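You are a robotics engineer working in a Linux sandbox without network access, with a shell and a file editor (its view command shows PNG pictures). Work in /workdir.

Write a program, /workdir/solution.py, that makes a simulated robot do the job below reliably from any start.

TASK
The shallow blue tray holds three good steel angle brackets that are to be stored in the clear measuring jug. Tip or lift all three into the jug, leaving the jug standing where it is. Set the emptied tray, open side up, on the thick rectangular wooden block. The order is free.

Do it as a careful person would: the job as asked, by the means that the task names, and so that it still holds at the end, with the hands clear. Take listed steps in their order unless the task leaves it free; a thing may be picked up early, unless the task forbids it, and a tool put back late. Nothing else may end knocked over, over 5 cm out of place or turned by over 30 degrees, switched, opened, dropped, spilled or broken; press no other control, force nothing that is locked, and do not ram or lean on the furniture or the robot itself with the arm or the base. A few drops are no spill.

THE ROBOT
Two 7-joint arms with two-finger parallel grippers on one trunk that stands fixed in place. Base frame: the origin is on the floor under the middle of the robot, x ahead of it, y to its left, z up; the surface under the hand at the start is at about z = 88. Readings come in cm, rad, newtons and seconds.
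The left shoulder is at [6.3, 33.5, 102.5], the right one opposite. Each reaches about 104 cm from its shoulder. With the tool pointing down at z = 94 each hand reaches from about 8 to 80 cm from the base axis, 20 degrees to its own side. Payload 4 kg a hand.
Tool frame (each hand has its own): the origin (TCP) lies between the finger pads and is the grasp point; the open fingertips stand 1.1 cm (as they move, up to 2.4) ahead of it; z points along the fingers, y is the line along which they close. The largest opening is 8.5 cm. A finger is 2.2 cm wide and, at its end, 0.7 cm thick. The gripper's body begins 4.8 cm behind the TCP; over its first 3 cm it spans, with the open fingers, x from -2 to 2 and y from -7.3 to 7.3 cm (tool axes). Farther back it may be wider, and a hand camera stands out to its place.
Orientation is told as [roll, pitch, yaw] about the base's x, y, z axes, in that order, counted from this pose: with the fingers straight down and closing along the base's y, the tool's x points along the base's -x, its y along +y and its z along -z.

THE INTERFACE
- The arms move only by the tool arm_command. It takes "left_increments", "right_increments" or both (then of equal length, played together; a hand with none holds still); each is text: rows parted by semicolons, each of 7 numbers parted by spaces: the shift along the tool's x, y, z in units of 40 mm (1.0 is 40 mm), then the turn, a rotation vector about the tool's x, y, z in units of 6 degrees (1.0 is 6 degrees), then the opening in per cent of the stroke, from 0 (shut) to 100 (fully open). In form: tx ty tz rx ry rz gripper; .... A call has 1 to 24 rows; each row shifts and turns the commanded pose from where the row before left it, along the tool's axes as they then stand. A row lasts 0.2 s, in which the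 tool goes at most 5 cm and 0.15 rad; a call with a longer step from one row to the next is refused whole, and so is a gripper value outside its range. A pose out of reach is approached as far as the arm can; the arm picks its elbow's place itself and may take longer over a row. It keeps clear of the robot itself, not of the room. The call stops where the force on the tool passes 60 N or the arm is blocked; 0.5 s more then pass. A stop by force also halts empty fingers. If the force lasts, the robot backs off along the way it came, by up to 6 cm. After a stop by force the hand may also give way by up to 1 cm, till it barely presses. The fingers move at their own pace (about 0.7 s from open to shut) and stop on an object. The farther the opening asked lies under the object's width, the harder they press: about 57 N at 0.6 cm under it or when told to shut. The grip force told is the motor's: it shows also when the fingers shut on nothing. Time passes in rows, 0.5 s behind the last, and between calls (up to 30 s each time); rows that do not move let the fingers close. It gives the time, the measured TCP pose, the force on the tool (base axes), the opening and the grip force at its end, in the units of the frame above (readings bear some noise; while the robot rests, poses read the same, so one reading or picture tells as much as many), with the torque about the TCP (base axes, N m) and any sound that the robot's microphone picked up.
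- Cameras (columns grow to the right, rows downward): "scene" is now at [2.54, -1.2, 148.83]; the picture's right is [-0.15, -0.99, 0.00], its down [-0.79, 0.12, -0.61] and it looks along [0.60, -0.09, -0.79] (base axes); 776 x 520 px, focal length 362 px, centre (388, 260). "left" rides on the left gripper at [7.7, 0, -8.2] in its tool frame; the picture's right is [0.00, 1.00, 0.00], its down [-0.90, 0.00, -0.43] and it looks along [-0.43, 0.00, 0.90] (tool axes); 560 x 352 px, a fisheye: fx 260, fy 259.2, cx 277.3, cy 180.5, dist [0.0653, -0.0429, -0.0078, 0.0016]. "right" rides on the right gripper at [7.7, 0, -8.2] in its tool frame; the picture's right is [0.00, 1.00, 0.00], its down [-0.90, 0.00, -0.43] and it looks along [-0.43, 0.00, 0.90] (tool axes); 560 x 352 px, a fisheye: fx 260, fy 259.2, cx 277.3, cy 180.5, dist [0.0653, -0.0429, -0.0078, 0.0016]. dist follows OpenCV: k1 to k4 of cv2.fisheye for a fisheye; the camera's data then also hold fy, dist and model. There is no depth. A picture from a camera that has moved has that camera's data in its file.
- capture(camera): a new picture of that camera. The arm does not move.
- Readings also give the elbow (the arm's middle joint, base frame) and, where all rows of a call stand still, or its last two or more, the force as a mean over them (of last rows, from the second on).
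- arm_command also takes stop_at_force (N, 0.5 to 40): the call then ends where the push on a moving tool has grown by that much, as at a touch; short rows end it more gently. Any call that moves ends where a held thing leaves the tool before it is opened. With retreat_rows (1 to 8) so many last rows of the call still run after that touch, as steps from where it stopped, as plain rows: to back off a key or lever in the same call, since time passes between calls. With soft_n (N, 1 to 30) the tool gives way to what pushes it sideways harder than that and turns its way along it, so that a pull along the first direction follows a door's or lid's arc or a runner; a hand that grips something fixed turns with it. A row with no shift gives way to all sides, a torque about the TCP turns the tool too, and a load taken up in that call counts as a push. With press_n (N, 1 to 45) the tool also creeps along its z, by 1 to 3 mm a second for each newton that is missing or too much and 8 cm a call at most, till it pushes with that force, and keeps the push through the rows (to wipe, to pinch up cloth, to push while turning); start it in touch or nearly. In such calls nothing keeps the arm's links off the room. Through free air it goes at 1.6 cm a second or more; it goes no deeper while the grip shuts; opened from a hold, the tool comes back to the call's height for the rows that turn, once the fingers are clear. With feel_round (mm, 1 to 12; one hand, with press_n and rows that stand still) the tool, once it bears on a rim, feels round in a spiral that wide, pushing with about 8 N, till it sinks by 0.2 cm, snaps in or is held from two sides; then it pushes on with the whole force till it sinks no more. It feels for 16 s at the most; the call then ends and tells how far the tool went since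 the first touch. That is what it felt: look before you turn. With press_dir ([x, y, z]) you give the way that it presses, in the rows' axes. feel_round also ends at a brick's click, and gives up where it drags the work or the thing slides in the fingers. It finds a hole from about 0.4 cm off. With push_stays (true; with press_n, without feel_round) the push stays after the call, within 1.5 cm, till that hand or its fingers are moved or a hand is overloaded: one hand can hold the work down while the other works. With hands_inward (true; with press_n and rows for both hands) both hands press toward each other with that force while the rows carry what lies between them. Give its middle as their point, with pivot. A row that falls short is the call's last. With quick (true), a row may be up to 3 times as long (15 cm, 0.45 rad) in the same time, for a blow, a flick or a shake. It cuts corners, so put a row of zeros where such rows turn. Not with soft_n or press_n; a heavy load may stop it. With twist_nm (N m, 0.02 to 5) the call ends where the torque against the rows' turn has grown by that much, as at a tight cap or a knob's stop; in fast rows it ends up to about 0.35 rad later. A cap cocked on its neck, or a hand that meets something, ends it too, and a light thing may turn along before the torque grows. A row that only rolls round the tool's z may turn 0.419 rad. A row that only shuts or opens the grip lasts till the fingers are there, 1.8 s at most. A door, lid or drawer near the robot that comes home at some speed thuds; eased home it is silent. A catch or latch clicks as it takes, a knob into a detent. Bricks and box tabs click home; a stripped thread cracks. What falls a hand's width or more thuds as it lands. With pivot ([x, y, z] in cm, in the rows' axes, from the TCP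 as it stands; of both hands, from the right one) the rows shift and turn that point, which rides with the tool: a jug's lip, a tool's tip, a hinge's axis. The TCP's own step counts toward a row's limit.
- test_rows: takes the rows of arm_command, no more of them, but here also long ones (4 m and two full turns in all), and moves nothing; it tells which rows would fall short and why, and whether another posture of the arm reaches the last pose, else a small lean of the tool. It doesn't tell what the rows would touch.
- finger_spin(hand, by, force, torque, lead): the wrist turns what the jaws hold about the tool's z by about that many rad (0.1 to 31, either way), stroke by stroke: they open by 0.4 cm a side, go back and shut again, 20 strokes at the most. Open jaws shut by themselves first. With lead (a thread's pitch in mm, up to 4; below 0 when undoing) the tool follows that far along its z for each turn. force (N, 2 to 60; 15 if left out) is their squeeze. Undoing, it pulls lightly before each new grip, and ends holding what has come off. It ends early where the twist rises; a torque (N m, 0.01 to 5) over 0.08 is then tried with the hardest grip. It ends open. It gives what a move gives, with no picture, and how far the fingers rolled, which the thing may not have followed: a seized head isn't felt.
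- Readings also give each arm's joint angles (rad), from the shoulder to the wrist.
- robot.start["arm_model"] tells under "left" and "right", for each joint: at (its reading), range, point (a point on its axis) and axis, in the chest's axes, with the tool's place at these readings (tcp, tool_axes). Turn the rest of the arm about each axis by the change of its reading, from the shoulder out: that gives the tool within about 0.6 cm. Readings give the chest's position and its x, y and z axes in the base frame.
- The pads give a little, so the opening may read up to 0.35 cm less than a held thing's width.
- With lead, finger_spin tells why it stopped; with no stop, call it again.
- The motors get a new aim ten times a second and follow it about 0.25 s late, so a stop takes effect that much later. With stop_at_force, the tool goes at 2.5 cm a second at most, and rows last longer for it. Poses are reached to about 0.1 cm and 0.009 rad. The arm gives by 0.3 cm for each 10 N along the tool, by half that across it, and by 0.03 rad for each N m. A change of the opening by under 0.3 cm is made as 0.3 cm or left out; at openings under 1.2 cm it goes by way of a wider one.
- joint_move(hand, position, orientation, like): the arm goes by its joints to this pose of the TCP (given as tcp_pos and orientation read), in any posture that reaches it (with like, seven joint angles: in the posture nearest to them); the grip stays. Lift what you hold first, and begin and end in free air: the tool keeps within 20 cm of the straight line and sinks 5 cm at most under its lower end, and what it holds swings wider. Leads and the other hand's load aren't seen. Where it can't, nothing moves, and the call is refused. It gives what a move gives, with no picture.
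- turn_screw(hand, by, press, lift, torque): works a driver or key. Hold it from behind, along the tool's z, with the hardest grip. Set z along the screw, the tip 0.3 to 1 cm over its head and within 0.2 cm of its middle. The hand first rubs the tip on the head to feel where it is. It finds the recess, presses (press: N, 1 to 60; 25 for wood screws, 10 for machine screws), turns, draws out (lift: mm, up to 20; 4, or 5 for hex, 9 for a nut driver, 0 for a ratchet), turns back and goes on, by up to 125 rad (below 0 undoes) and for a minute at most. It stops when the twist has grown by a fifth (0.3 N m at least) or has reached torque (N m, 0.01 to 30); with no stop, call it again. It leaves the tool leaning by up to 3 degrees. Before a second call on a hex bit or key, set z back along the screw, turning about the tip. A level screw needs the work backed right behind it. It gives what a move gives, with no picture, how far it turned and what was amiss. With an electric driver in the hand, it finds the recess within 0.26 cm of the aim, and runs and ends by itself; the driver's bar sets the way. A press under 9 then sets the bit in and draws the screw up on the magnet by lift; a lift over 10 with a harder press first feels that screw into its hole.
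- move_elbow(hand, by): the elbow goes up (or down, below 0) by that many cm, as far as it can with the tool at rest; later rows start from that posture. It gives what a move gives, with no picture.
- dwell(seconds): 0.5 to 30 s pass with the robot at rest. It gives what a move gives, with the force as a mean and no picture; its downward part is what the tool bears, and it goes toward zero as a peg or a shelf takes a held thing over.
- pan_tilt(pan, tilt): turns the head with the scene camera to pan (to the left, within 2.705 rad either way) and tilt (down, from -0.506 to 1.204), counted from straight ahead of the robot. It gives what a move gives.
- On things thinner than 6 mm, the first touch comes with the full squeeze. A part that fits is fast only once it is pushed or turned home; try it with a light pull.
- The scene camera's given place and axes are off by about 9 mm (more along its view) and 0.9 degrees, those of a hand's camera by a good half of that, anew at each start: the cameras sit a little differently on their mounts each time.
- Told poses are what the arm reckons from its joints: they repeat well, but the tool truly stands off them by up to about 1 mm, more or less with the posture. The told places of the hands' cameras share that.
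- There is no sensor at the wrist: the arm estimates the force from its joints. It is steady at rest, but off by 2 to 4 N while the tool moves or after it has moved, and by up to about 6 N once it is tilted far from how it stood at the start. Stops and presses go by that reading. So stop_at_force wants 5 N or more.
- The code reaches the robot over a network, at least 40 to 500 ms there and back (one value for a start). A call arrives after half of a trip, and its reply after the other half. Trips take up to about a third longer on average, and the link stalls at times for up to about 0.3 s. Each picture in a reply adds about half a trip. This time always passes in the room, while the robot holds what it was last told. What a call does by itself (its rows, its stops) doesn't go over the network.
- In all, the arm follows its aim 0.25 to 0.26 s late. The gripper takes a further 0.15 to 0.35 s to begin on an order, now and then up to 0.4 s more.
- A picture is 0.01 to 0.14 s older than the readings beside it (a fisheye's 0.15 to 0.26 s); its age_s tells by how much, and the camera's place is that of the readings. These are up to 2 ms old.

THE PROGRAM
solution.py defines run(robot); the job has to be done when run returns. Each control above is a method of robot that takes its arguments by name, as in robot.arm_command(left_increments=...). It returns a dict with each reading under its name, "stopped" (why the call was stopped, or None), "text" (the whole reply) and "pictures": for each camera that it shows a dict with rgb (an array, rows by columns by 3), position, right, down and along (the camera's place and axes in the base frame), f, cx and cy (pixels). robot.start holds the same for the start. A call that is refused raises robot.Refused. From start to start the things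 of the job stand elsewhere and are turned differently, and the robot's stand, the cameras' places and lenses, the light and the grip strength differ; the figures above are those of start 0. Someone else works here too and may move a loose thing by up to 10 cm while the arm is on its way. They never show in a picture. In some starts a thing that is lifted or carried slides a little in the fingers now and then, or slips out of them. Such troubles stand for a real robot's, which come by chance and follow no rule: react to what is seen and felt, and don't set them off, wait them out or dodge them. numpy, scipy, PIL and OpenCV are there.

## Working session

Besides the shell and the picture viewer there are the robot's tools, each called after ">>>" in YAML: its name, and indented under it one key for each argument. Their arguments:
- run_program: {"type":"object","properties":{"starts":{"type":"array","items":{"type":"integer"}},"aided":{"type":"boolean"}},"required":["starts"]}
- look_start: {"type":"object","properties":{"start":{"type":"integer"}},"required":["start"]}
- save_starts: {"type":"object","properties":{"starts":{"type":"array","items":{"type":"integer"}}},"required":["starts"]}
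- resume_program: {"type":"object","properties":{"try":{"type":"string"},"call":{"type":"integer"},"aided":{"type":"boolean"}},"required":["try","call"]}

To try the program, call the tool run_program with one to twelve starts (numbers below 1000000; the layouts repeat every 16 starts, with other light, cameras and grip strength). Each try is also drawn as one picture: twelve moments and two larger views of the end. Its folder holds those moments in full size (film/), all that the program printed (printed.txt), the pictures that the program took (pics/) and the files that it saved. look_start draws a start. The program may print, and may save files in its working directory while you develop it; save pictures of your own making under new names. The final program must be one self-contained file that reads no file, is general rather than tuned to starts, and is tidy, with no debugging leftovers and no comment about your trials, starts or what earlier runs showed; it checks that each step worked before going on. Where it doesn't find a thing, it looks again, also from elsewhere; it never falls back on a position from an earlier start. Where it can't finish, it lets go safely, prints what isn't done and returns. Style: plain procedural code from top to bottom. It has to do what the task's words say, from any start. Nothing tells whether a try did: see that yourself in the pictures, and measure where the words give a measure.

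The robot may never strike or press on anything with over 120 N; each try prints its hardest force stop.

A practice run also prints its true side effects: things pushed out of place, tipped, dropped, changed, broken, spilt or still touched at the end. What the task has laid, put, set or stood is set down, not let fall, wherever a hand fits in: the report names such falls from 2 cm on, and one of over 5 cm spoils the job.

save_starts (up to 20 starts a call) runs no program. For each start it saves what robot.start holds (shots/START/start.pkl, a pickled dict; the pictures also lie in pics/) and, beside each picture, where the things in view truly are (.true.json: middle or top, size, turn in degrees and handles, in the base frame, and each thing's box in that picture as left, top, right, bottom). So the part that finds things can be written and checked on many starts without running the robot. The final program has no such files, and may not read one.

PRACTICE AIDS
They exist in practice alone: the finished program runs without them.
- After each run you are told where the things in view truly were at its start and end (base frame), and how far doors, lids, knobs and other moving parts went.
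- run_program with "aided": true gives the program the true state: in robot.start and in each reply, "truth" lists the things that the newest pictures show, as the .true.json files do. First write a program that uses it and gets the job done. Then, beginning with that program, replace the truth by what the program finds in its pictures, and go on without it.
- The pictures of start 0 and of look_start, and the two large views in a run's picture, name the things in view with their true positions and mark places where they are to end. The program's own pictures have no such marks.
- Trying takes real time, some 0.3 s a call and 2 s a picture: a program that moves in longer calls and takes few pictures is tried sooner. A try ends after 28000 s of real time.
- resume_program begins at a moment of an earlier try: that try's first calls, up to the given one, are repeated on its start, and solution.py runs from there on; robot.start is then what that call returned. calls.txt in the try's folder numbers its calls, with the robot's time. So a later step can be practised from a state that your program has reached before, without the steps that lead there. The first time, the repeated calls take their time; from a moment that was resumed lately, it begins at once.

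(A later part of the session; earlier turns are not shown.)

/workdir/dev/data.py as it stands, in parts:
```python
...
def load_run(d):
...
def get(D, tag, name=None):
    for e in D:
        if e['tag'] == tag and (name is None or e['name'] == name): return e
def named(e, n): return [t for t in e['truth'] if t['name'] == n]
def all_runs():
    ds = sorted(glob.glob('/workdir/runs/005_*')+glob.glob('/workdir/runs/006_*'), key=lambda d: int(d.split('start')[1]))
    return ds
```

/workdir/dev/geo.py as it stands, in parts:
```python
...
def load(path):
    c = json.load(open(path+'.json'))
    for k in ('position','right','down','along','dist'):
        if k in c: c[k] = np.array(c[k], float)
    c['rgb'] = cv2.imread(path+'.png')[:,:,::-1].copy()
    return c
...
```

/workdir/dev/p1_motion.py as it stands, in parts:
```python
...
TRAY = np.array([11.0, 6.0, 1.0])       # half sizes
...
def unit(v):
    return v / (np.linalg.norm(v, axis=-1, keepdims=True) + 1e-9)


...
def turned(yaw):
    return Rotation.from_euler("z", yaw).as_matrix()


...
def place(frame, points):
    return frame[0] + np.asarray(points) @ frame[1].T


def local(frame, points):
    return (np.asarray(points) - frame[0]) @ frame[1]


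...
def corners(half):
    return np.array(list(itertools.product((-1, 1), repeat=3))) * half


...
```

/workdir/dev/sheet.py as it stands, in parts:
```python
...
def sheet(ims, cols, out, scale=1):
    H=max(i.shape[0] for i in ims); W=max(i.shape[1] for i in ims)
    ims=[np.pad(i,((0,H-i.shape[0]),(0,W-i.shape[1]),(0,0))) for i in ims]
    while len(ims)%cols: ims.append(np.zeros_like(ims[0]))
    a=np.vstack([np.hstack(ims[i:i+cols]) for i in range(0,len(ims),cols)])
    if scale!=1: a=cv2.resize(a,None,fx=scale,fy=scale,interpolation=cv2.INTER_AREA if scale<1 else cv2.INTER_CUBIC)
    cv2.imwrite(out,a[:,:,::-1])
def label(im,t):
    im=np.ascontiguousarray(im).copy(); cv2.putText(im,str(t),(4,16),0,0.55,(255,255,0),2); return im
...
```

```bash
cd /workdir/dev; cat dbg.py geo.py data.py sheet.py collect.py
```

```text
# ---------------------------------------------------------------- development harness
import pickle, time, traceback
DATA = []
class Spy:
    def __init__(self, robot):
        self.r = robot; self.start = robot.start; self.Refused = robot.Refused; self.last = robot.start; self.seen = {}; self.tag = ''; self.n = 0
        self.truth = robot.start.get('truth', [])
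        for c in ('left', 'right', 'scene'):
            self.keep(c, robot.start, 'start')
    def keep(self, c, r, tag):
        cam = dict(r['pictures'][c]); cam.pop('rgb')
        DATA.append(dict(tag=tag, name=c, n=self.n, cam=cam, truth=r.get('truth', []), r={k: v for k, v in self.last.items() if k not in ('pictures', 'truth', 'text', 'arm_model')}))
        self.truth = r.get('truth', [])
        for t in self.truth:
            if t['name'] in ('hinge tray', 'measuring jug', 'butcher block sample', 'red shop rag', 'voltage pen', 'plug-in outlet tester'):
                old = self.seen.get(t['name'])
                if old is not None and np.linalg.norm(np.array(old['centre'])-t['centre']) > 0.45:
                    print('  #moved', t['name'], old['centre'], old.get('yaw'), '->', t['centre'], t.get('yaw'), t.get('tilt'), 'at', self.last['clock'], tag)
                self.seen[t['name']] = t
    def __getattr__(self, name):
        f = getattr(self.r, name)
        def call(**kw):
            r = f(**kw); self.n += 1
            if 'clock' in r:
                self.last = r
                ex = [l[:150] for l in r['text'].split('\n') if not l.startswith(('left_', 'right_', 'chest', 'head', 'clock', 'left joints', 'right joints'))]
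                if ex: print('  #call', self.n, r['clock'], ex, r['left_tcp_pos'], r['right_tcp_pos'])
            if name == 'capture': self.keep(kw['camera'], r, self.tag)
            if name == 'test_rows' and 'short' in r['text']: print('  #test', r['text'][:170])
            return r
        return call
_run = run
def run(robot):
    spy = Spy(robot)
    try: _run(spy)
    except Exception: traceback.print_exc(); print(traceback.format_exc())
    finally:
        pickle.dump(DATA, open('data.pkl', 'wb'))
        print('#end', spy.last['clock'], spy.n, 'calls'); print(' '*1500)
import numpy as np, cv2, json
def load(path):
    c = json.load(open(path+'.json'))
    for k in ('position','right','down','along','dist'):
        if k in c: c[k] = np.array(c[k], float)
    c['rgb'] = cv2.imread(path+'.png')[:,:,::-1].copy()
    return c
def project(cam, P):
    D = np.asarray(P, float) - cam['position']
    x, y, z = D @ cam['right'], D @ cam['down'], D @ cam['along']
    if cam.get('model') == 'fisheye':
        r = np.hypot(x, y) + 1e-9
        t = np.arctan2(r, z); k = cam['dist']; t2 = t*t
        s = t*(1+t2*(k[0]+t2*(k[1]+t2*(k[2]+t2*k[3]))))/r
        s = np.where(t < 1.25, s, 1e3)
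    else:
        s = 1/np.maximum(z, 1e-3)
    return np.stack([cam['cx']+cam['f']*x*s, cam['cy']+cam.get('fy', cam['f'])*y*s], -1)
def rays(cam, uv):
    uv = np.asarray(uv, float)
    x = (uv[...,0]-cam['cx'])/cam['f']; y = (uv[...,1]-cam['cy'])/cam.get('fy', cam['f'])
    z = np.ones_like(x)
    if cam.get('model') == 'fisheye':
        d = np.hypot(x, y)+1e-9; t = d.copy(); k = cam['dist']
        for _ in range(8):
            t2 = t*t
            t = np.minimum(d/(1+t2*(k[0]+t2*(k[1]+t2*(k[2]+t2*k[3])))), 1.3)
        x, y, z = x/d*np.sin(t), y/d*np.sin(t), np.cos(t)
    D = x[...,None]*cam['right']+y[...,None]*cam['down']+z[...,None]*cam['along']
    return D/np.linalg.norm(D, axis=-1, keepdims=True)
def on_plane(cam, uv, z, axis=2):
    D = rays(cam, uv)
    return cam['position']+D*((z-cam['position'][axis])/D[...,axis])[...,None]
def warp(cam, O, A, B, na, nb):
    P = np.array(O,float)+np.arange(na)[:,None,None]*np.array(A,float)+np.arange(nb)[None,:,None]*np.array(B,float)
    uv = project(cam, P).astype(np.float32)
    return cv2.remap(cam['rgb'], uv[...,0], uv[...,1], cv2.INTER_CUBIC)
import pickle, glob, os, numpy as np, cv2
def load_run(d):
    D = pickle.load(open(d+'/data.pkl', 'rb'))
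    files = {c: sorted(glob.glob('%s/pics/*_%s.png' % (d, c))) for c in ('left', 'right', 'scene')}
    for e in D:
        e['run'] = os.path.basename(d)
        if 'rgb' not in e['cam']:
            f = files[e['name']].pop(0)
            e['cam']['rgb'] = cv2.imread(f)[:, :, ::-1].copy()
    return D
def get(D, tag, name=None):
    for e in D:
        if e['tag'] == tag and (name is None or e['name'] == name): return e
def named(e, n): return [t for t in e['truth'] if t['name'] == n]
def all_runs():
    ds = sorted(glob.glob('/workdir/runs/005_*')+glob.glob('/workdir/runs/006_*'), key=lambda d: int(d.split('start')[1]))
    return ds
import sys, pickle, numpy as np, cv2
def sheet(ims, cols, out, scale=1):
    H=max(i.shape[0] for i in ims); W=max(i.shape[1] for i in ims)
    ims=[np.pad(i,((0,H-i.shape[0]),(0,W-i.shape[1]),(0,0))) for i in ims]
    while len(ims)%cols: ims.append(np.zeros_like(ims[0]))
    a=np.vstack([np.hstack(ims[i:i+cols]) for i in range(0,len(ims),cols)])
    if scale!=1: a=cv2.resize(a,None,fx=scale,fy=scale,interpolation=cv2.INTER_AREA if scale<1 else cv2.INTER_CUBIC)
    cv2.imwrite(out,a[:,:,::-1])
def label(im,t):
    im=np.ascontiguousarray(im).copy(); cv2.putText(im,str(t),(4,16),0,0.55,(255,255,0),2); return im
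if __name__=='__main__':
    D=pickle.load(open(sys.argv[1]+'/data.pkl','rb'))
    tags=sys.argv[2].split(',')
    sheet([label(d['cam']['rgb'],d['tag']) for t in tags for d in D if d['tag']==t and d['name']!='scene'],3,'/workdir/view/z.png')
def named(job, n): return [t for t in job['robot'].truth if t['name'] == n]
def snap(job, c, tag):
    job['robot'].tag = tag
    return job['robot'].capture(camera=c)['pictures'][c]
def jug_axis(j): return np.array(j['centre'][:2]) - 1.5*np.array([np.cos(np.radians(j['yaw'])), np.sin(np.radians(j['yaw']))])
def park(job, hand):
    move(job, hand, [np.array([28, 47*SIDE[hand], 124, SIDE[hand]*1.0, 0, 0])])
def view_pose(job, hand, target, dist, ahead, aside, turn):
    d = unit(np.array([-np.tan(ahead), np.tan(aside), 1.0]))
    for k in np.arange(dist, 50, 1.5):
        p = easy_pose(job, hand, np.array(target, float), turn, CAMERA + k*d)
        b = hand_balls(STROKE)
        if (place(tool_frame(p), b[:, :3])[:, 2]-b[:, 3]).min() > RIM_Z + (3 if hand == 'left' else 0): break
    return p
def run(robot):
    job = dict(robot=robot, reading=robot.start, opening={'left': STROKE, 'right': STROKE})
    job['wall'] = named(job, 'hinge tray')[0]['centre'][0] + 36
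    rng = np.random.default_rng(int(abs(robot.start['pictures']['scene']['f'])*10))
    park(job, 'right'); park(job, 'left')
    robot.pan_tilt(pan=0.0, tilt=0.85)
    snap(job, 'scene', 'scene0')
    J = jug_axis(named(job, 'measuring jug')[0]); T = np.array(named(job, 'hinge tray')[0]['centre'])
    move(job, 'left', [view_pose(job, 'left', [*J, RIM_Z], 22, 0.3, 0, 0.4)]); snap(job, 'left', 'jug0')
    move(job, 'left', [view_pose(job, 'left', [*J, RIM_Z], 22, 0.2, 0.4, 0.4)]); snap(job, 'left', 'jug1')
    for i, (ah, asd) in enumerate([(0.05, -0.3), (0.45, 0.3)]):
        move(job, 'left', [view_pose(job, 'left', T, 30, ah, asd, 0.6)]); snap(job, 'left', 'tray%d' % i)
    for k in range(3):
        tray = named(job, 'hinge tray')[0]
        bs = [b for b in named(job, 'angle bracket') if abs(b['centre'][0]-tray['centre'][0]) < 6 and abs(b['centre'][1]-tray['centre'][1]) < 11 and b['tilt'] < 5]
        if not bs: break
        b = max(bs, key=lambda b: b['centre'][1])
        a = np.radians(b['yaw']); P = b['centre'][:2] - 1.87*np.array([np.cos(a), np.sin(a)])
        g = np.r_[P, 92.9, a-np.pi/2, 0, 0]
        g[3] = heading('left', g) + wrap(spin('left', g), 0.25, np.pi)
        job['opening']['left'] = 1.6
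        move(job, 'left', [raised(job, 'left', g), backed(g, 6)]); snap(job, 'left', 'pre%d' % k)
        move(job, 'left', [g], stop_at_force=8)
        print('width', set_grip(job, 'left', 0))
        st = move(job, 'left', [backed(g, 5), raised(job, 'left', g)], 10); snap(job, 'left', 'held%d' % k)
        if k == 0:
            if not st: st = move(job, 'left', [easy_pose(job, 'left', [*J, TRAVEL_Z-3], 0.5, np.array([0, 0, 3.]))], 10)
            snap(job, 'left', 'over')
            if named(job, 'measuring jug'): J = jug_axis(named(job, 'measuring jug')[0])
            if not st: move(job, 'left', [easy_pose(job, 'left', [*J, RIM_Z], 0.5, np.array([0, 0, -1.]))], 8)
            set_grip(job, 'left', 1.3)
            move(job, 'left', [backed(pose_now(job, 'left'), 7)])
            job['opening']['left'] = STROKE
            move(job, 'left', [view_pose(job, 'left', [*J, RIM_Z], 22, 0.3, 0, 0.4)]); snap(job, 'left', 'in0')
        else:
            s = rng.uniform(0.2, 0.72); Q = P + (J-P)*s + rng.normal(0, 2, 2)
            if np.linalg.norm(Q-J) < 9: Q = J + 9*unit(Q-J)
            q = easy_pose(job, 'left', [*Q, TRAVEL_Z], rng.uniform(0.4, 2.5)); q[4:] += rng.normal(0, 0.3, 2)
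            if strain('left', q) > 0: q = easy_pose(job, 'left', [*Q, TRAVEL_Z], 0.8)
            if not st: move(job, 'left', [q], 10)
            if not st and np.linalg.norm(Q-J) > 19 and k == 1: move(job, 'left', [q-[0, 0, 9, 0, 0, 0]], 10)
            set_grip(job, 'left', STROKE)
            print('let go at', pose_now(job, 'left')[:3].round(1).tolist())
            move(job, 'left', [q]); park(job, 'left'); snap(job, 'scene', 'scene_drop%d' % k)
            old = job.setdefault('old', [])
            bs = [b for b in named(job, 'angle bracket') if np.linalg.norm(b['centre'][:2]-J) > 5 and all(np.linalg.norm(np.array(b['centre'])-o) > 1 for o in old) and b['centre'][2] > 88]
            b = min(bs, key=lambda b: np.linalg.norm(b['centre'][:2]-Q)); old.append(np.array(b['centre']))
            print('landed', b['centre'], b['yaw'], b['tilt'])
            C = np.array([*b['centre'][:2], 89.5]) + np.r_[rng.normal(0, 1, 2), 0]
            for i, (ah, asd) in enumerate([(0.0, -0.35), (0.5, 0.0), (0.05, 0.4)]):
                move(job, 'left', [view_pose(job, 'left', C, 27, ah, asd, 0.5)]); snap(job, 'left', 'drop%d_%d' % (k, i))
        move(job, 'left', [view_pose(job, 'left', T, 30, 0.2, 0, 0.6)]); snap(job, 'left', 'after%d' % k)
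    park(job, 'left')
    snap(job, 'scene', 'scene1')
    B = np.array(named(job, 'butcher block sample')[0]['centre']); T = np.array(named(job, 'hinge tray')[0]['centre'])
    move(job, 'right', [view_pose(job, 'right', B, 30, 0.3, 0, 0.5)]); snap(job, 'right', 'block0')
    move(job, 'right', [view_pose(job, 'right', B, 30, 0.2, -0.35, 0.5)]); snap(job, 'right', 'block1')
    for i, (ah, asd) in enumerate([(0.05, 0.3), (0.4, -0.2)]):
        move(job, 'right', [view_pose(job, 'right', T, 30, ah, asd, 0.6+i)]); snap(job, 'right', 'trayr%d' % i)
    park(job, 'right')
```

View /workdir/start0/pics/000_scene.png

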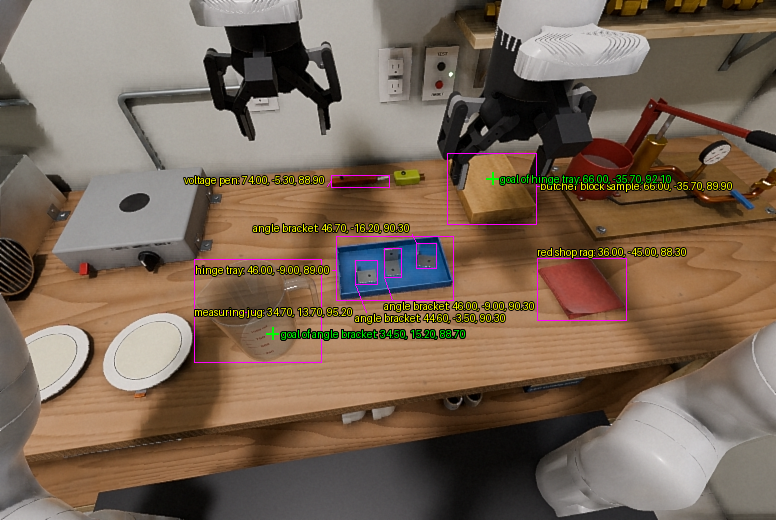

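```bash
cd /workdir/dev; cat > t0.py <<'E'
from data import *; from sheet import *
D = load_run('/workdir/runs/005_start0')
print([ (e['tag'],e['name']) for e in D])
sheet([label(get(D,t)['cam']['rgb'],t) for t in ['jug0','jug1','tray0','tray1','pre0','held0','over','in0','block0']],3,'/workdir/view/z.png')
for t in get(D,'scene0')['truth']: print({k:v for k,v in t.items() if k!='box'})
print(get(D,'jug0')['cam'].keys())
E
python t0.py
```

```text
[('start', 'left'), ('start', 'right'), ('start', 'scene'), ('scene0', 'scene'), ('jug0', 'left'), ('jug1', 'left'), ('tray0', 'left'), ('tray1', 'left'), ('pre0', 'left'), ('held0', 'left'), ('over', 'left'), ('in0', 'left'), ('after0', 'left'), ('pre1', 'left'), ('held1', 'left'), ('scene_drop1', 'scene'), ('drop1_0', 'left'), ('drop1_1', 'left'), ('drop1_2', 'left'), ('after1', 'left'), ('pre2', 'left'), ('held2', 'left'), ('scene_drop2', 'scene'), ('drop2_0', 'left'), ('drop2_1', 'left'), ('drop2_2', 'left'), ('after2', 'left'), ('scene1', 'scene'), ('block0', 'right'), ('block1', 'right'), ('trayr0', 'right'), ('trayr1', 'right')]
{'name': 'angle bracket', 'centre': [46.7, -16.2, 90.3], 'size': [4.0, 3.0, 4.0], 'yaw': -106.0, 'tilt': 0, 'foot_top_z': [88.3, 92.3]}
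{'name': 'measuring jug', 'centre': [34.7, 13.7, 95.2], 'size': [17.3, 12.0, 14.5], 'yaw': -82.0, 'tilt': 0, 'foot_top_z': [88.0, 102.5], 'handles': [[35.8, 5.8, 96.0]]}
{'name': 'angle bracket', 'centre': [46.0, -9.0, 90.3], 'size': [4.0, 3.0, 4.0], 'yaw': 180.0, 'tilt': 0, 'foot_top_z': [88.3, 92.3]}
{'name': 'angle bracket', 'centre': [44.6, -3.5, 90.3], 'size': [4.0, 3.0, 4.0], 'yaw': -91.0, 'tilt': 0, 'foot_top_z': [88.3, 92.3]}
{'name': 'hinge tray', 'centre': [46.0, -9.0, 89.0], 'size': [22.0, 12.0, 2.0], 'yaw': -90.0, 'tilt': 0, 'foot_top_z': [88.0, 90.0]}
{'name': 'butcher block sample', 'centre': [66.0, -35.7, 89.9], 'size': [20.0, 15.0, 3.8], 'yaw': -179.0, 'tilt': 0, 'foot_top_z': [88.0, 91.8]}
{'name': 'test pump lever', 'centre': [50.4, -72.0, 111.3], 'handles': [[43.5, -72.0, 113.2]], 'moves': 'turns', 'axis': [0.0, -1.0, 0.0], 'pivot': [69.2, -72.0, 106.0], 'now': -0.0, 'shut_open': [0.0, 32.0]}
{'name': 'spare wafer downlight', 'centre': [34.0, 52.0, 88.8], 'size': [14.0, 14.0, 1.6], 'yaw': 180.0, 'tilt': 0, 'foot_top_z': [88.0, 89.6]}
{'name': 'red shop rag', 'centre': [36.0, -45.0, 88.3], 'corners': [[30.6, -51.6, 88.2], [42.5, -50.5, 88.1], [41.5, -38.4, 88.1], [29.5, -39.8, 88.1]], 'top_z': 90.0, 'own_corners': [[41.5, -38.4, 88.1], [40.9, -38.3, 88.3], [40.9, -38.7, 88.4], [41.4, -39.0, 88.6]], 'lies_open': 0.27}
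{'name': 'spare wafer downlight', 'centre': [34.0, 35.0, 88.8], 'size': [14.0, 14.0, 1.6], 'yaw': 180.0, 'tilt': 0, 'foot_top_z': [88.0, 89.6]}
{'name': 'range hood fan rotor', 'centre': [52.0, 63.6, 94.5], 'moves': 'turns', 'axis': [0.0, -1.0, 0.0], 'pivot': [52.0, 63.5, 94.5], 'now': -0.0, 'shut_open': [0.0, 360.0]}
{'name': 'downlight test switch', 'centre': [52.7, 51.0, 90.6], 'handles': [[52.1, 51.0, 90.4]], 'moves': 'turns', 'axis': [0.0, 1.0, 0.0], 'pivot': [54.0, 51.0, 91.2], 'now': -0.0, 'shut_open': [0.0, 48.0]}
{'name': 'light colour dial', 'centre': [52.9, 39.0, 91.0], 'handles': [[52.1, 39.0, 91.0]], 'moves': 'turns', 'axis': [1.0, 0.0, 0.0], 'pivot': [54.0, 39.0, 91.0], 'now': 0.0, 'shut_open': [0.0, 120.0]}
dict_keys(['position', 'right', 'down', 'along', 'f', 'cx', 'cy', 'fy', 'dist', 'model', 'age_s', 'rgb'])
```

View /workdir/view/z.png

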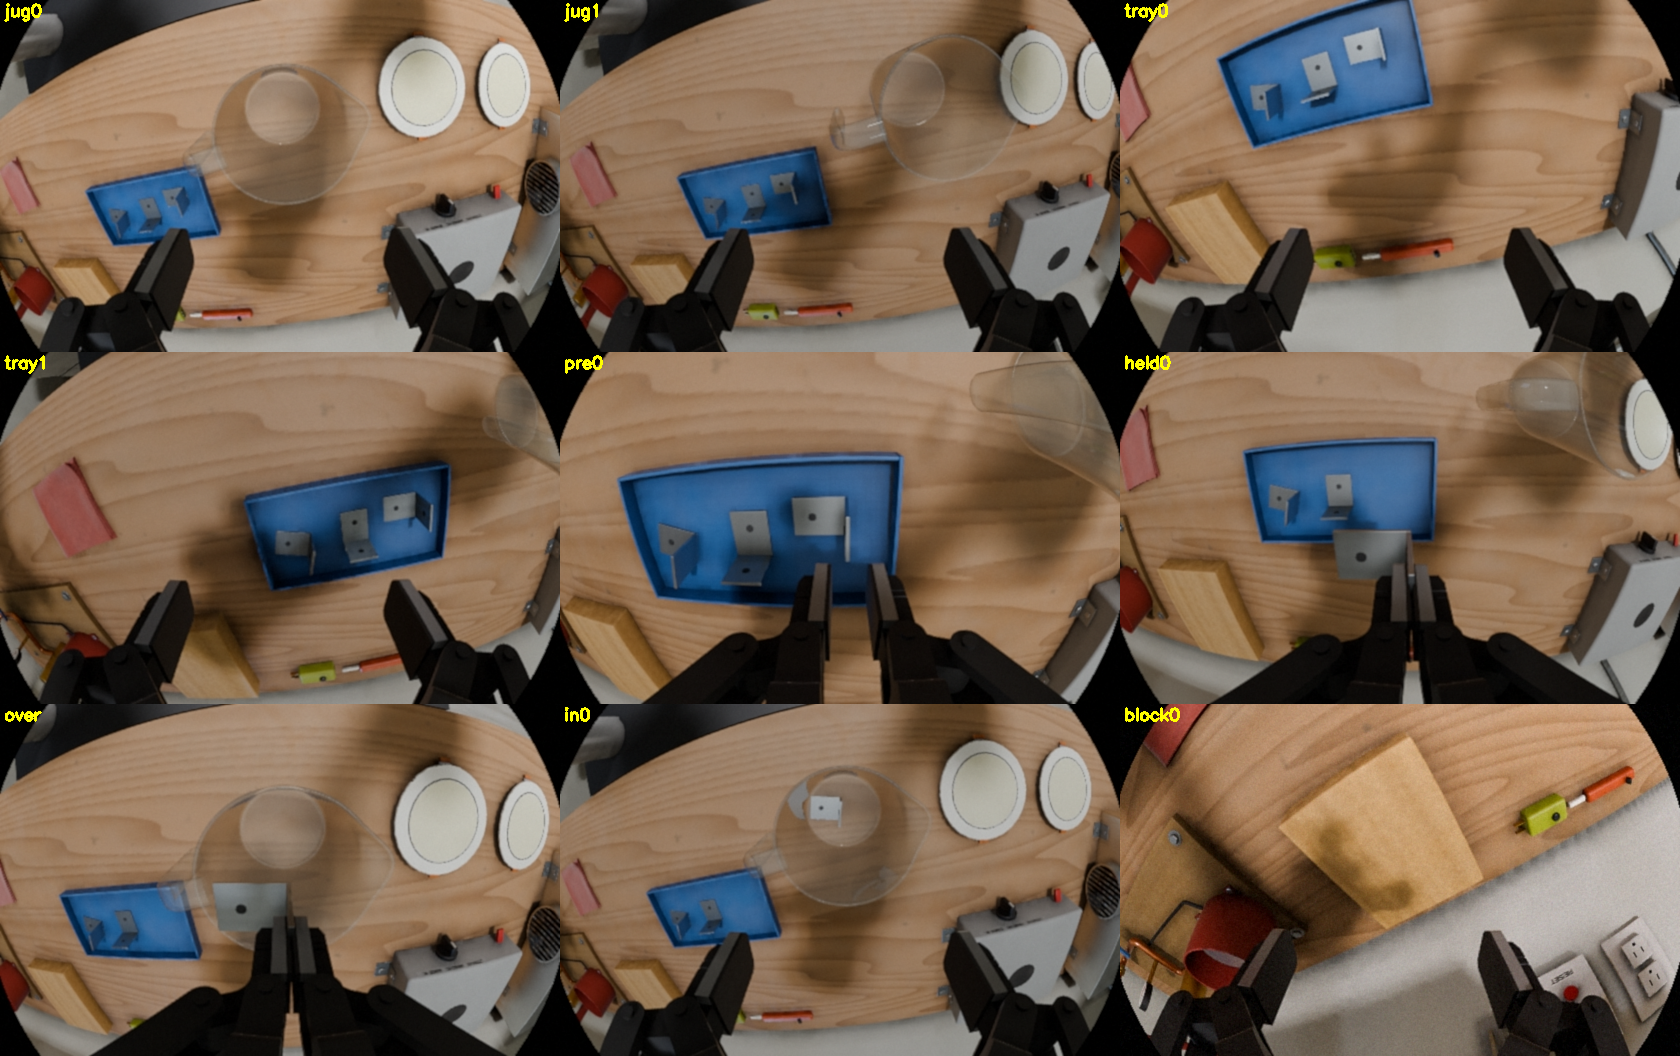

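```bash
cd /workdir/dev; cat > p2_camera.py <<'E'


# ---------------------------------------------------------------- pictures

def as_view(picture, mount=np.zeros(6)):
    """A picture with its camera's frame, corrected by the error of the camera's mount."""
    told = np.array(picture["position"]), np.array([picture[key] for key in ("right", "down", "along")]).T
    return dict(picture, frame=(place(told, mount[:3]), told[1] @ Rotation.from_rotvec(mount[3:]).as_matrix()))


def lens_factor(view, angle):
    return np.polyval(list(view["dist"])[::-1] + [1], angle ** 2)


def project(view, points):
    x, y, z = np.moveaxis(local(view["frame"], points), -1, 0)
    if view.get("model") == "fisheye":
        aside = np.hypot(x, y) + 1e-9
        angle = np.arctan2(aside, z)
        scale = np.where(angle < 1.1, angle * lens_factor(view, angle) / aside, 1e3)
    else:
        scale = 1 / np.maximum(z, 1e-3)
    return np.stack([view["cx"] + view["f"] * x * scale, view["cy"] + view.get("fy", view["f"]) * y * scale], -1)


def rays(view, pixels):
    flat = (np.asarray(pixels, float) - [view["cx"], view["cy"]]) / [view["f"], view.get("fy", view["f"])]
    aside = np.linalg.norm(flat, axis=-1, keepdims=True)
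    angle = np.arctan(aside)
    if view.get("model") == "fisheye":
        for _ in range(8):
            angle = np.minimum(aside / lens_factor(view, angle), 1.3)
    return np.concatenate([unit(flat) * np.sin(angle), np.cos(angle)], -1) @ view["frame"][1].T


def at_height(view, pixels, z):
    eye, way = view["frame"][0], rays(view, pixels)
    return eye + way * (z - eye[2]) / np.minimum(way[..., 2:], -1e-3)


# ---------------------------------------------------------------- the tray

def blueness(rgb):
    return (rgb[..., 2] - rgb[..., 0]) / (rgb.sum(-1) + 30.0)


def tray_outline(view):
    """Pixels on the outline of the largest blue patch."""
    rgb = cv2.GaussianBlur(view["rgb"].astype(np.float32), (0, 0), 0.7)
    blue = blueness(rgb)
    labels, count = ndimage.label((blue > 0.04) & (rgb[..., 2] > 22))
    strong = np.bincount(labels[(blue > 0.17) & (rgb[..., 2] > 45)], minlength=count + 2)[1:]
    if strong.max() < 300:
        return np.zeros((0, 2))
    patch = labels == 1 + strong.argmax()
    patch &= ndimage.binary_dilation(patch & (blue > 0.17), iterations=3)
    outline = np.vstack(cv2.findContours(patch.astype(np.uint8), cv2.RETR_EXTERNAL, cv2.CHAIN_APPROX_NONE)[0])[:, 0]
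    inside = (outline > 1).all(1) & (outline < np.array(patch.shape[::-1]) - 2).all(1)
    return outline[inside][::2].astype(float)


def outline_error(view, pixels, frame, half):
    """How many pixels each of these lies outside the outline of a box."""
    to_corners = place(frame, corners(half)) - view["frame"][0]
    normals = unit(np.cross(to_corners[:, None], to_corners[None]))[~np.eye(8, dtype=bool)]
    normals = normals[(normals @ to_corners.T).max(1) < 1e-6]
    return view["f"] * (rays(view, pixels) @ normals.T).max(1)
E
cat > lib.py <<'E'
import os
for f in ('p1_motion.py','p2_camera.py','p3_things.py','p4_brackets.py'):
    f='/workdir/dev/'+f
    if os.path.exists(f): exec(compile(open(f).read(), f, 'exec'))
from data import *; from sheet import sheet, label
def tframe(t):
    return np.array(t['centre'],float), turned(np.radians(t['yaw']))
E
cat > t1.py <<'E'
from lib import *
import pickle
PRI = np.r_[[0.4,0.4,0.6],[0.008]*3]
def calib(pics, tray0):
    outs=[tray_outline(as_view(p)) for p in pics]
    def res(x):
        fr = (np.r_[x[6:8], 89.0], turned(x[8]))
        return np.concatenate([outline_error(as_view(p,x[:6]),o,fr,TRAY)+x[9] for p,o in zip(pics,outs) if len(o)])
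    x=np.r_[np.zeros(6),tray0,0.5]
    for sc in (3,0.7):
        x=least_squares(lambda x: np.r_[res(x), x[:6]/PRI*0.7],x,loss='cauchy',f_scale=sc,x_scale=np.r_[PRI,1,1,.05,1]).x
    return x,res(x)
M={}
for d in all_runs():
    D=load_run(d); T=named(get(D,'scene0'),'hinge tray')[0]; t0=np.r_[T['centre'][:2],np.radians(T['yaw'])]
    for hand,tags in (('left',['jug0','jug1','tray0','tray1','pre0','pre1','pre2','after0']),('left',['tray0','tray1','pre0']),('right',['block0','block1','trayr0','trayr1'])):
        pics=[get(D,t)['cam'] for t in tags if get(D,t)]
        x,r=calib(pics,t0)
        M.setdefault((os.path.basename(d),hand),x[:6])
        print(d[-7:],hand[0],len(pics),x[:3].round(2),np.degrees(x[3:6]).round(2),'tray err',(x[6:8]-t0[:2]).round(2),'bias %.2f med %.2f in %.2f'%(x[9],np.median(abs(r)),(abs(r)<1.2).mean()))
pickle.dump(M,open('mounts.pkl','wb'))
E
time python t1.py
```

```text
_start0 l 8 [-0.5   0.06  1.08] [-0.75 -0.23  0.17] tray err [-0.   -0.01] bias 1.04 med 0.45 in 0.84
_start0 l 3 [-0.93 -0.67  0.8 ] [-1.6  -0.25  0.02] tray err [-0.43 -0.42] bias 0.78 med 0.32 in 0.90
_start0 r 4 [ 0.59 -0.02  0.5 ] [-0.57  0.22 -0.03] tray err [ 0.08 -0.1 ] bias 1.03 med 0.23 in 1.00
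_start1 l 8 [ 0.65  0.21 -0.2 ] [ 0.04 -0.36 -0.46] tray err [0.05 0.18] bias 0.93 med 0.43 in 0.74
_start1 l 3 [ 0.97  0.16 -0.2 ] [-0.41 -0.38 -0.69] tray err [0.26 0.43] bias 0.71 med 0.33 in 0.76
_start1 r 4 [ 0.11  0.15 -0.1 ] [0.24 0.19 0.03] tray err [0.25 0.01] bias 0.91 med 0.26 in 0.98
_start3 l 8 [ 0.24 -0.14  0.96] [ 1.1  -0.1   0.21] tray err [-0.08  0.07] bias 1.46 med 0.73 in 0.64
_start3 l 3 [ 0.29 -0.87  0.76] [-0.61  0.12 -0.65] tray err [0.07 0.17] bias 1.08 med 0.41 in 0.78
_start3 r 4 [-0.28  0.06  0.9 ] [-0.17 -0.08  0.04] tray err [0.01 0.  ] bias 0.81 med 0.31 in 0.80
_start4 l 8 [-0.01 -0.46 -0.68] [-0.5  -0.04 -0.22] tray err [-0.05  0.02] bias 0.85 med 0.47 in 0.74
_start4 l 3 [-0.02 -0.56 -0.73] [-0.72 -0.06 -0.31] tray err [-0.03 -0.02] bias 0.77 med 0.38 in 0.76
_start4 r 4 [ 0.29  0.39 -0.21] [-0.1   0.24 -0.45] tray err [ 0.04 -0.06] bias 1.38 med 0.33 in 0.83
_start5 l 8 [0.01 0.02 0.07] [ 0.42 -0.05  0.46] tray err [-0.04  0.01] bias 0.89 med 0.43 in 0.81
_start5 l 3 [ 0.05 -0.07 -0.05] [ 0.1  -0.12  0.23] tray err [0.01 0.02] bias 0.57 med 0.41 in 0.71
_start5 r 4 [-0.19  0.23  0.26] [-0.14 -0.02 -0.21] tray err [ 0.1  -0.14] bias 0.94 med 0.37 in 0.75
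_start6 l 8 [-0.47  0.13  0.08] [-0.7   0.54 -0.32] tray err [ 0.02 -0.02] bias 0.93 med 0.68 in 0.61
_start6 l 3 [-0.39  0.16 -0.  ] [-0.67  0.42 -0.58] tray err [ 0.04 -0.09] bias 0.68 med 0.44 in 0.71
_start6 r 4 [0.28 0.47 0.35] [ 0.53 -0.22 -0.67] tray err [ 0.3  -0.06] bias 0.83 med 0.46 in 0.66
_start7 l 8 [-0.32 -0.13  0.64] [-0.73 -0.13 -0.22] tray err [ 0.03 -0.06] bias 0.96 med 0.83 in 0.57
_start7 l 3 [-0.5  -0.16  0.52] [-0.77  0.15 -0.23] tray err [ 0.02 -0.05] bias 0.64 med 0.43 in 0.68
_start7 r 4 [ 0.01 -0.02 -0.4 ] [-0.14  0.81 -0.68] tray err [ 0.18 -0.18] bias 1.81 med 1.23 in 0.50
_start9 l 8 [-0.04  0.07  1.49] [-0.02  0.9  -0.37] tray err [ 0.06 -0.22] bias 0.35 med 0.37 in 0.86
_start9 l 3 [-0.06 -0.04  1.5 ] [-0.38  0.91 -0.43] tray err [ 0.11 -0.25] bias 0.38 med 0.30 in 0.89
_start9 r 4 [0.11 0.13 0.17] [-0.32  0.34 -0.52] tray err [ 0.18 -0.08] bias 0.54 med 0.32 in 0.89
start10 l 8 [-0.05  0.18  0.06] [-0.51  0.21  0.22] tray err [ 0.1  -0.09] bias 0.84 med 0.36 in 0.89
start10 l 3 [0.06 0.1  0.03] [-0.59  0.15  0.18] tray err [ 0.04 -0.01] bias 0.82 med 0.29 in 0.98
start10 r 4 [ 0.53  0.24 -0.39] [ 0.07 -0.92 -0.5 ] tray err [-0.08 -0.09] bias 0.29 med 0.27 in 0.98
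start11 l 8 [0.52 0.52 1.1 ] [-0.29 -0.    0.28] tray err [ 0.1  -0.01] bias 0.58 med 0.47 in 0.78
start11 l 3 [0.4  0.05 0.94] [-1.16 -0.04 -0.07] tray err [ 0.03 -0.21] bias 0.40 med 0.34 in 0.82
start11 r 4 [ 0.66  0.02 -0.54] [ 0.04 -0.14 -0.11] tray err [0.05 0.09] bias 0.21 med 0.24 in 1.00
start12 l 8 [-0.82  0.77 -0.19] [-0.33  0.45 -0.32] tray err [0.12 0.04] bias 0.93 med 0.60 in 0.67
start12 l 3 [-0.78  0.18 -0.56] [-1.3   0.   -0.62] tray err [ 0.   -0.27] bias 0.30 med 0.36 in 0.88
start12 r 4 [ 0.32 -0.32  1.45] [-1.45 -0.08  0.32] tray err [0.67 0.18] bias 0.73 med 0.28 in 0.97
start13 l 8 [-0.49 -0.04  0.4 ] [-0.36  0.53 -0.23] tray err [ 0.03 -0.09] bias 0.73 med 0.67 in 0.67
start13 l 3 [ 0.12 -1.44 -0.04] [-1.16  0.43 -0.63] tray err [-1.01  0.5 ] bias 1.09 med 0.43 in 0.74
start13 r 4 [-0.01 -1.08 -0.51] [-0.65  0.7   0.63] tray err [-0.22 -0.11] bias 0.53 med 0.42 in 0.77
start14 l 8 [-0.26  0.16 -0.1 ] [-0.28  0.05 -0.3 ] tray err [ 0.14 -0.03] bias 1.37 med 0.32 in 0.93
start14 l 3 [-0.25  0.18 -0.21] [-0.22  0.16 -0.5 ] tray err [ 0.13 -0.  ] bias 1.12 med 0.29 in 0.88
start14 r 4 [-0.03  0.2   1.59] [-0.9   0.29 -1.01] tray err [ 0.15 -0.17] bias 1.30 med 0.30 in 0.87
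start15 l 8 [ 0.01 -0.33  1.13] [-0.84 -0.28  0.49] tray err [ 0.01 -0.2 ] bias 0.48 med 0.41 in 0.83
start15 l 3 [-0.04 -0.56  1.  ] [-1.38 -0.2   0.42] tray err [ 0.04 -0.21] bias 0.34 med 0.33 in 0.90
start15 r 4 [-0.25  0.34 -0.56] [ 0.07 -0.1  -0.16] tray err [ 0.02 -0.15] bias 1.10 med 0.62 in 0.55
real	0m12.390s
user	0m19.516s
sys	0m0.219s
```

```bash
cd /workdir/dev; cat > t2.py <<'E'
from lib import *
import pickle,sys
M=pickle.load(open('mounts.pkl','rb'))
ims=[]
for s in sys.argv[1].split(','):
    d=[x for x in all_runs() if x.endswith('start'+s)][0]
    D=load_run(d); T=named(get(D,'scene0'),'hinge tray')[0]
    for t in ['tray0','tray1','pre0']:
        v=as_view(get(D,t)['cam'],M[os.path.basename(d),'left'])
        o=tray_outline(v); c=project(v,np.array(T['centre']))
        im=cv2.resize(v['rgb'],None,fx=2,fy=2,interpolation=cv2.INTER_CUBIC)
        for p in o: cv2.circle(im,tuple((p*2+.5).astype(int)),0,(255,255,0),-1)
        im=cv2.getRectSubPix(im,(620,400),tuple(map(float,c*2)))
        ims.append(label(im,s+t))
sheet(ims,3,'/workdir/view/z.png')
E
python t2.py 3,6,7
```

```text
(no output)
```

View /workdir/view/z.png

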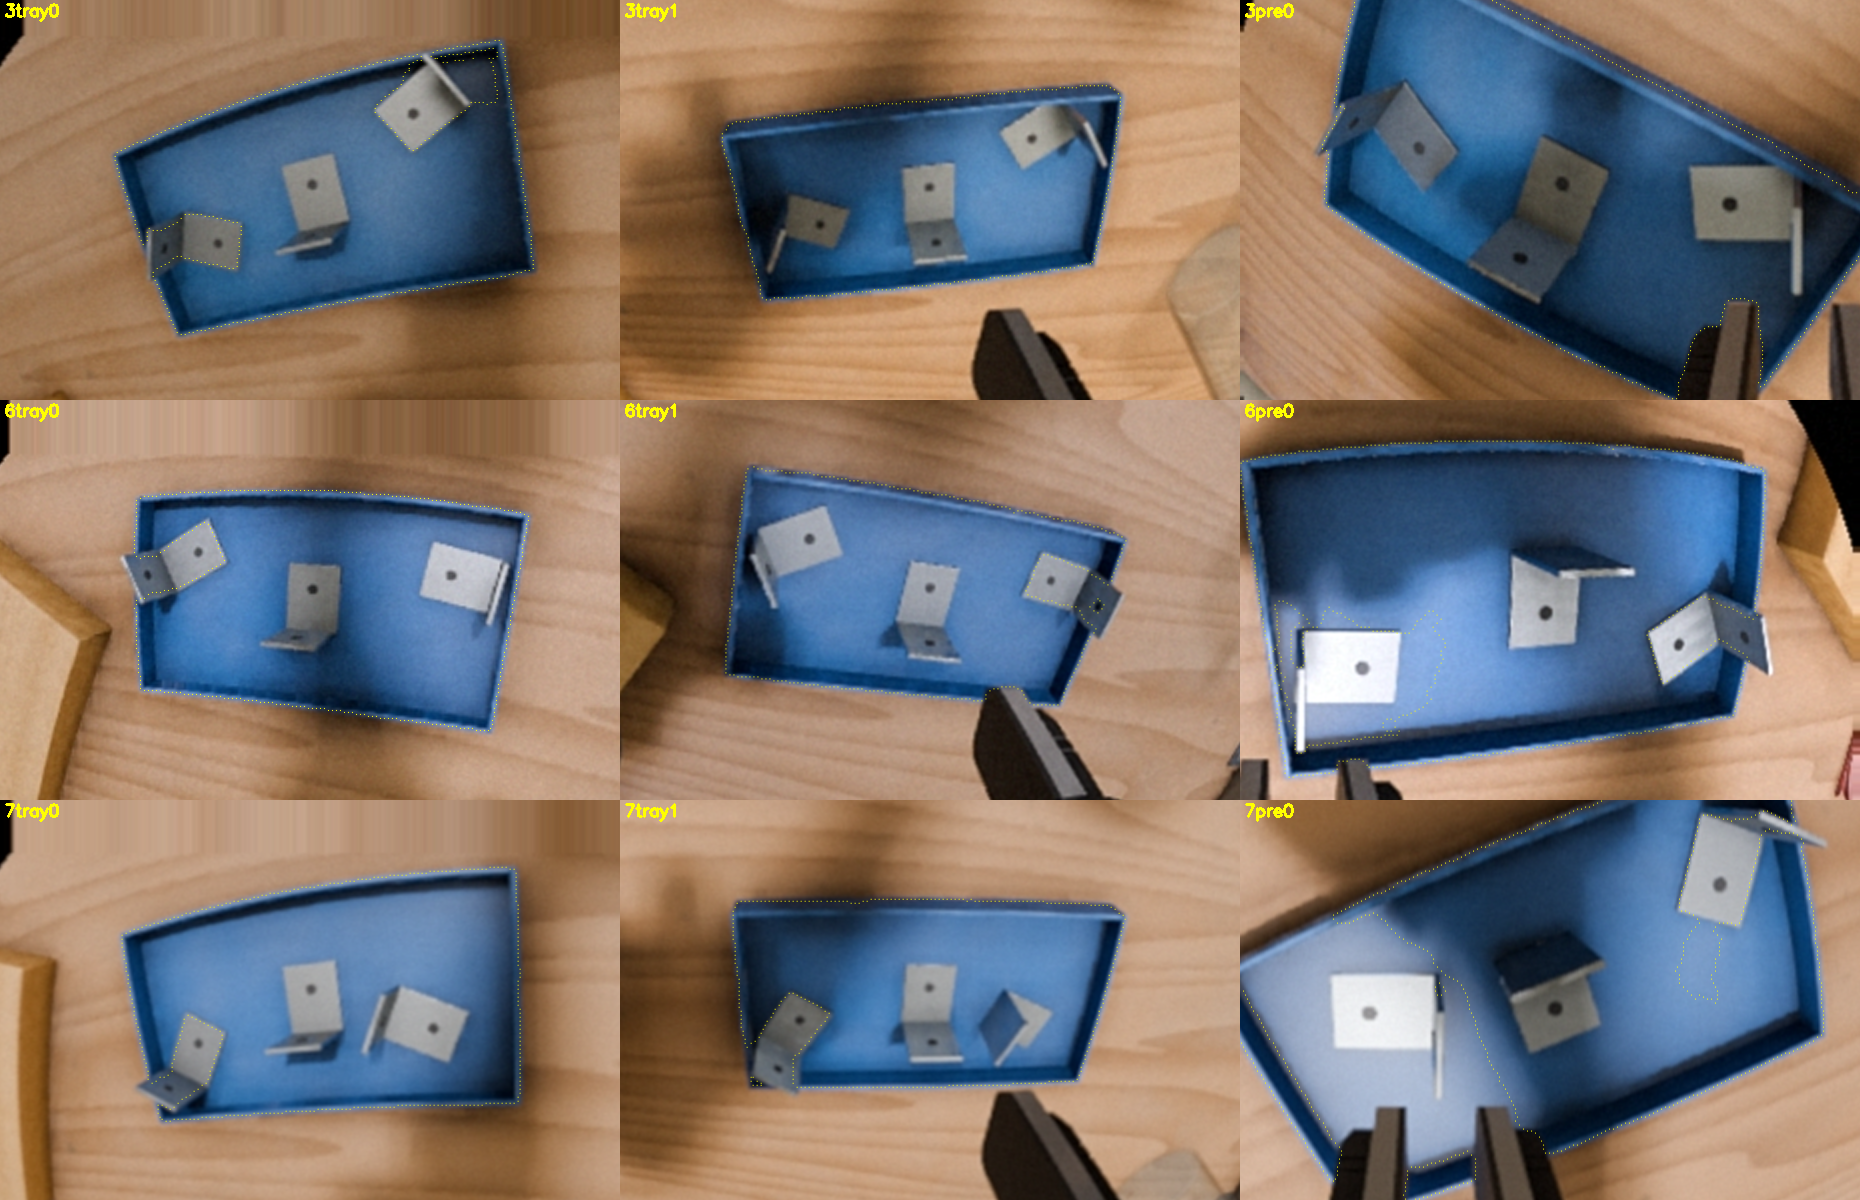

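```bash
cd /workdir/dev; python - <<'E'
s=open('p2_camera.py').read()
a=s.index('def tray_outline'); b=s.index('def outline_error')
s=s[:a]+'''def tray_outline(view):
    """Sub-pixel places where the largest blue patch borders on wood."""
    rgb = cv2.GaussianBlur(view["rgb"].astype(np.float32), (0, 0), 0.8)
    labels, count = ndimage.label(blueness(rgb) > 0.03)
    strong = np.bincount(labels[(blueness(rgb) > 0.13) & (rgb[..., 2] > 45)], minlength=count + 2)[1:]
    if strong.max() < 300:
        return np.zeros((0, 2))
    chroma = rgb[..., 2] - rgb[..., 0]
    high, low = ndimage.maximum_filter(chroma, 5), ndimage.minimum_filter(chroma, 5)
    slope = np.stack(np.gradient(chroma)[::-1], -1)
    step = ((high + low) / 2 - chroma) / (np.linalg.norm(slope, axis=-1) + 1e-6)
    border = ndimage.binary_dilation(labels == 1 + strong.argmax(), iterations=2) & (high > 4) & (low < -22)
    rows, columns = np.nonzero(border & (np.abs(step) < 0.5))
    return (np.c_[columns, rows] + unit(slope[rows, columns]) * step[rows, columns, None])[::2]


'''+s[b:]
open('p2_camera.py','w').write(s)
E
sed -i 's/x\[:6\]\/PRI\*0.7/x[:6]\/PRI*0.7, x[9]*3/' t1.py
python t1.py; python t2.py 3,6,7
```

```text
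_start0 l 8 [-0.49  0.06  1.04] [-0.71 -0.29  0.23] tray err [-0.04 -0.01] bias 0.29 med 0.27 in 0.97
_start0 l 3 [-0.62 -0.38  0.87] [-1.19 -0.34  0.14] tray err [-0.31 -0.14] bias 0.07 med 0.19 in 0.99
_start0 r 4 [0.68 0.11 0.4 ] [-0.26 -0.01 -0.13] tray err [-0.01 -0.07] bias 0.18 med 0.11 in 1.00
_start1 l 8 [ 0.64  0.2  -0.21] [ 0.05 -0.35 -0.44] tray err [0.03 0.18] bias 0.18 med 0.18 in 0.98
_start1 l 3 [ 0.6   0.07 -0.28] [-0.2  -0.26 -0.62] tray err [0.01 0.16] bias 0.00 med 0.12 in 0.99
_start1 r 4 [ 0.04  0.11 -0.15] [ 0.23  0.24 -0.02] tray err [0.17 0.01] bias 0.22 med 0.14 in 0.99Traceback (most recent call last):
  File "/workdir/dev/t1.py", line 18, in <module>
    x,r=calib(pics,t0)
        ~~~~~^^^^^^^^^
  File "/workdir/dev/t1.py", line 11, in calib
    x=least_squares(lambda x: np.r_[res(x), x[:6]/PRI*0.7, x[9]*3],x,loss='cauchy',f_scale=sc,x_scale=np.r_[PRI,1,1,.05,1]).x
      ~~~~~~~~~~~~~^^^^^^^^^^^^^^^^^^^^^^^^^^^^^^^^^^^^^^^^^^^^^^^^^^^^^^^^^^^^^^^^^^^^^^^^^^^^^^^^^^^^^^^^^^^^^^^^^^^^^^^^
    return func(*args, **kwargs)
    result = trf(vector_fun.fun, vector_fun.jac, x0, f0, J0, lb, ub, ftol, xtol,
                 gtol, max_nfev, x_scale, loss_function, tr_solver,
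                 tr_options.copy(), verbose, callback=callback_wrapped)
    return trf_no_bounds(
        fun, jac, x0, f0, J0, ftol, xtol, gtol, max_nfev, x_scale,
        loss_function, tr_solver, tr_options, verbose, callback=callback)
    f_new = fun(x_new)
    self._update_fun()
    ~~~~~~~~~~~~~~~~^^
    self.f = self.fun_wrapped(xp_copy(self.x))
             ~~~~~~~~~~~~~~~~^^^^^^^^^^^^^^^^^
    return np.atleast_1d(self.fun(x))
                         ~~~~~~~~^^^
    return self.f(x, *self.args, **self.kwargs)
           ~~~~~~^^^^^^^^^^^^^^^^^^^^^^^^^^^^^^
  File "/workdir/dev/t1.py", line 11, in <lambda>
    x=least_squares(lambda x: np.r_[res(x), x[:6]/PRI*0.7, x[9]*3],x,loss='cauchy',f_scale=sc,x_scale=np.r_[PRI,1,1,.05,1]).x
                                    ~~~^^^
  File "/workdir/dev/t1.py", line 8, in res
    return np.concatenate([outline_error(as_view(p,x[:6]),o,fr,TRAY)+x[9] for p,o in zip(pics,outs) if len(o)])
                           ~~~~~~~~~~~~~^^^^^^^^^^^^^^^^^^^^^^^^^^^^
  File "/workdir/dev/p2_camera.py", line 68, in outline_error
    return view["f"] * (rays(view, pixels) @ normals.T).max(1)
                       ~~~~~~~~~~~~~~~~~~~~~~~~~~~~~~~~~~~~^^^
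    return umr_maximum(a, axis, None, out, keepdims, initial, where)
ValueError: zero-size array to reduction operation maximum which has no identity
```

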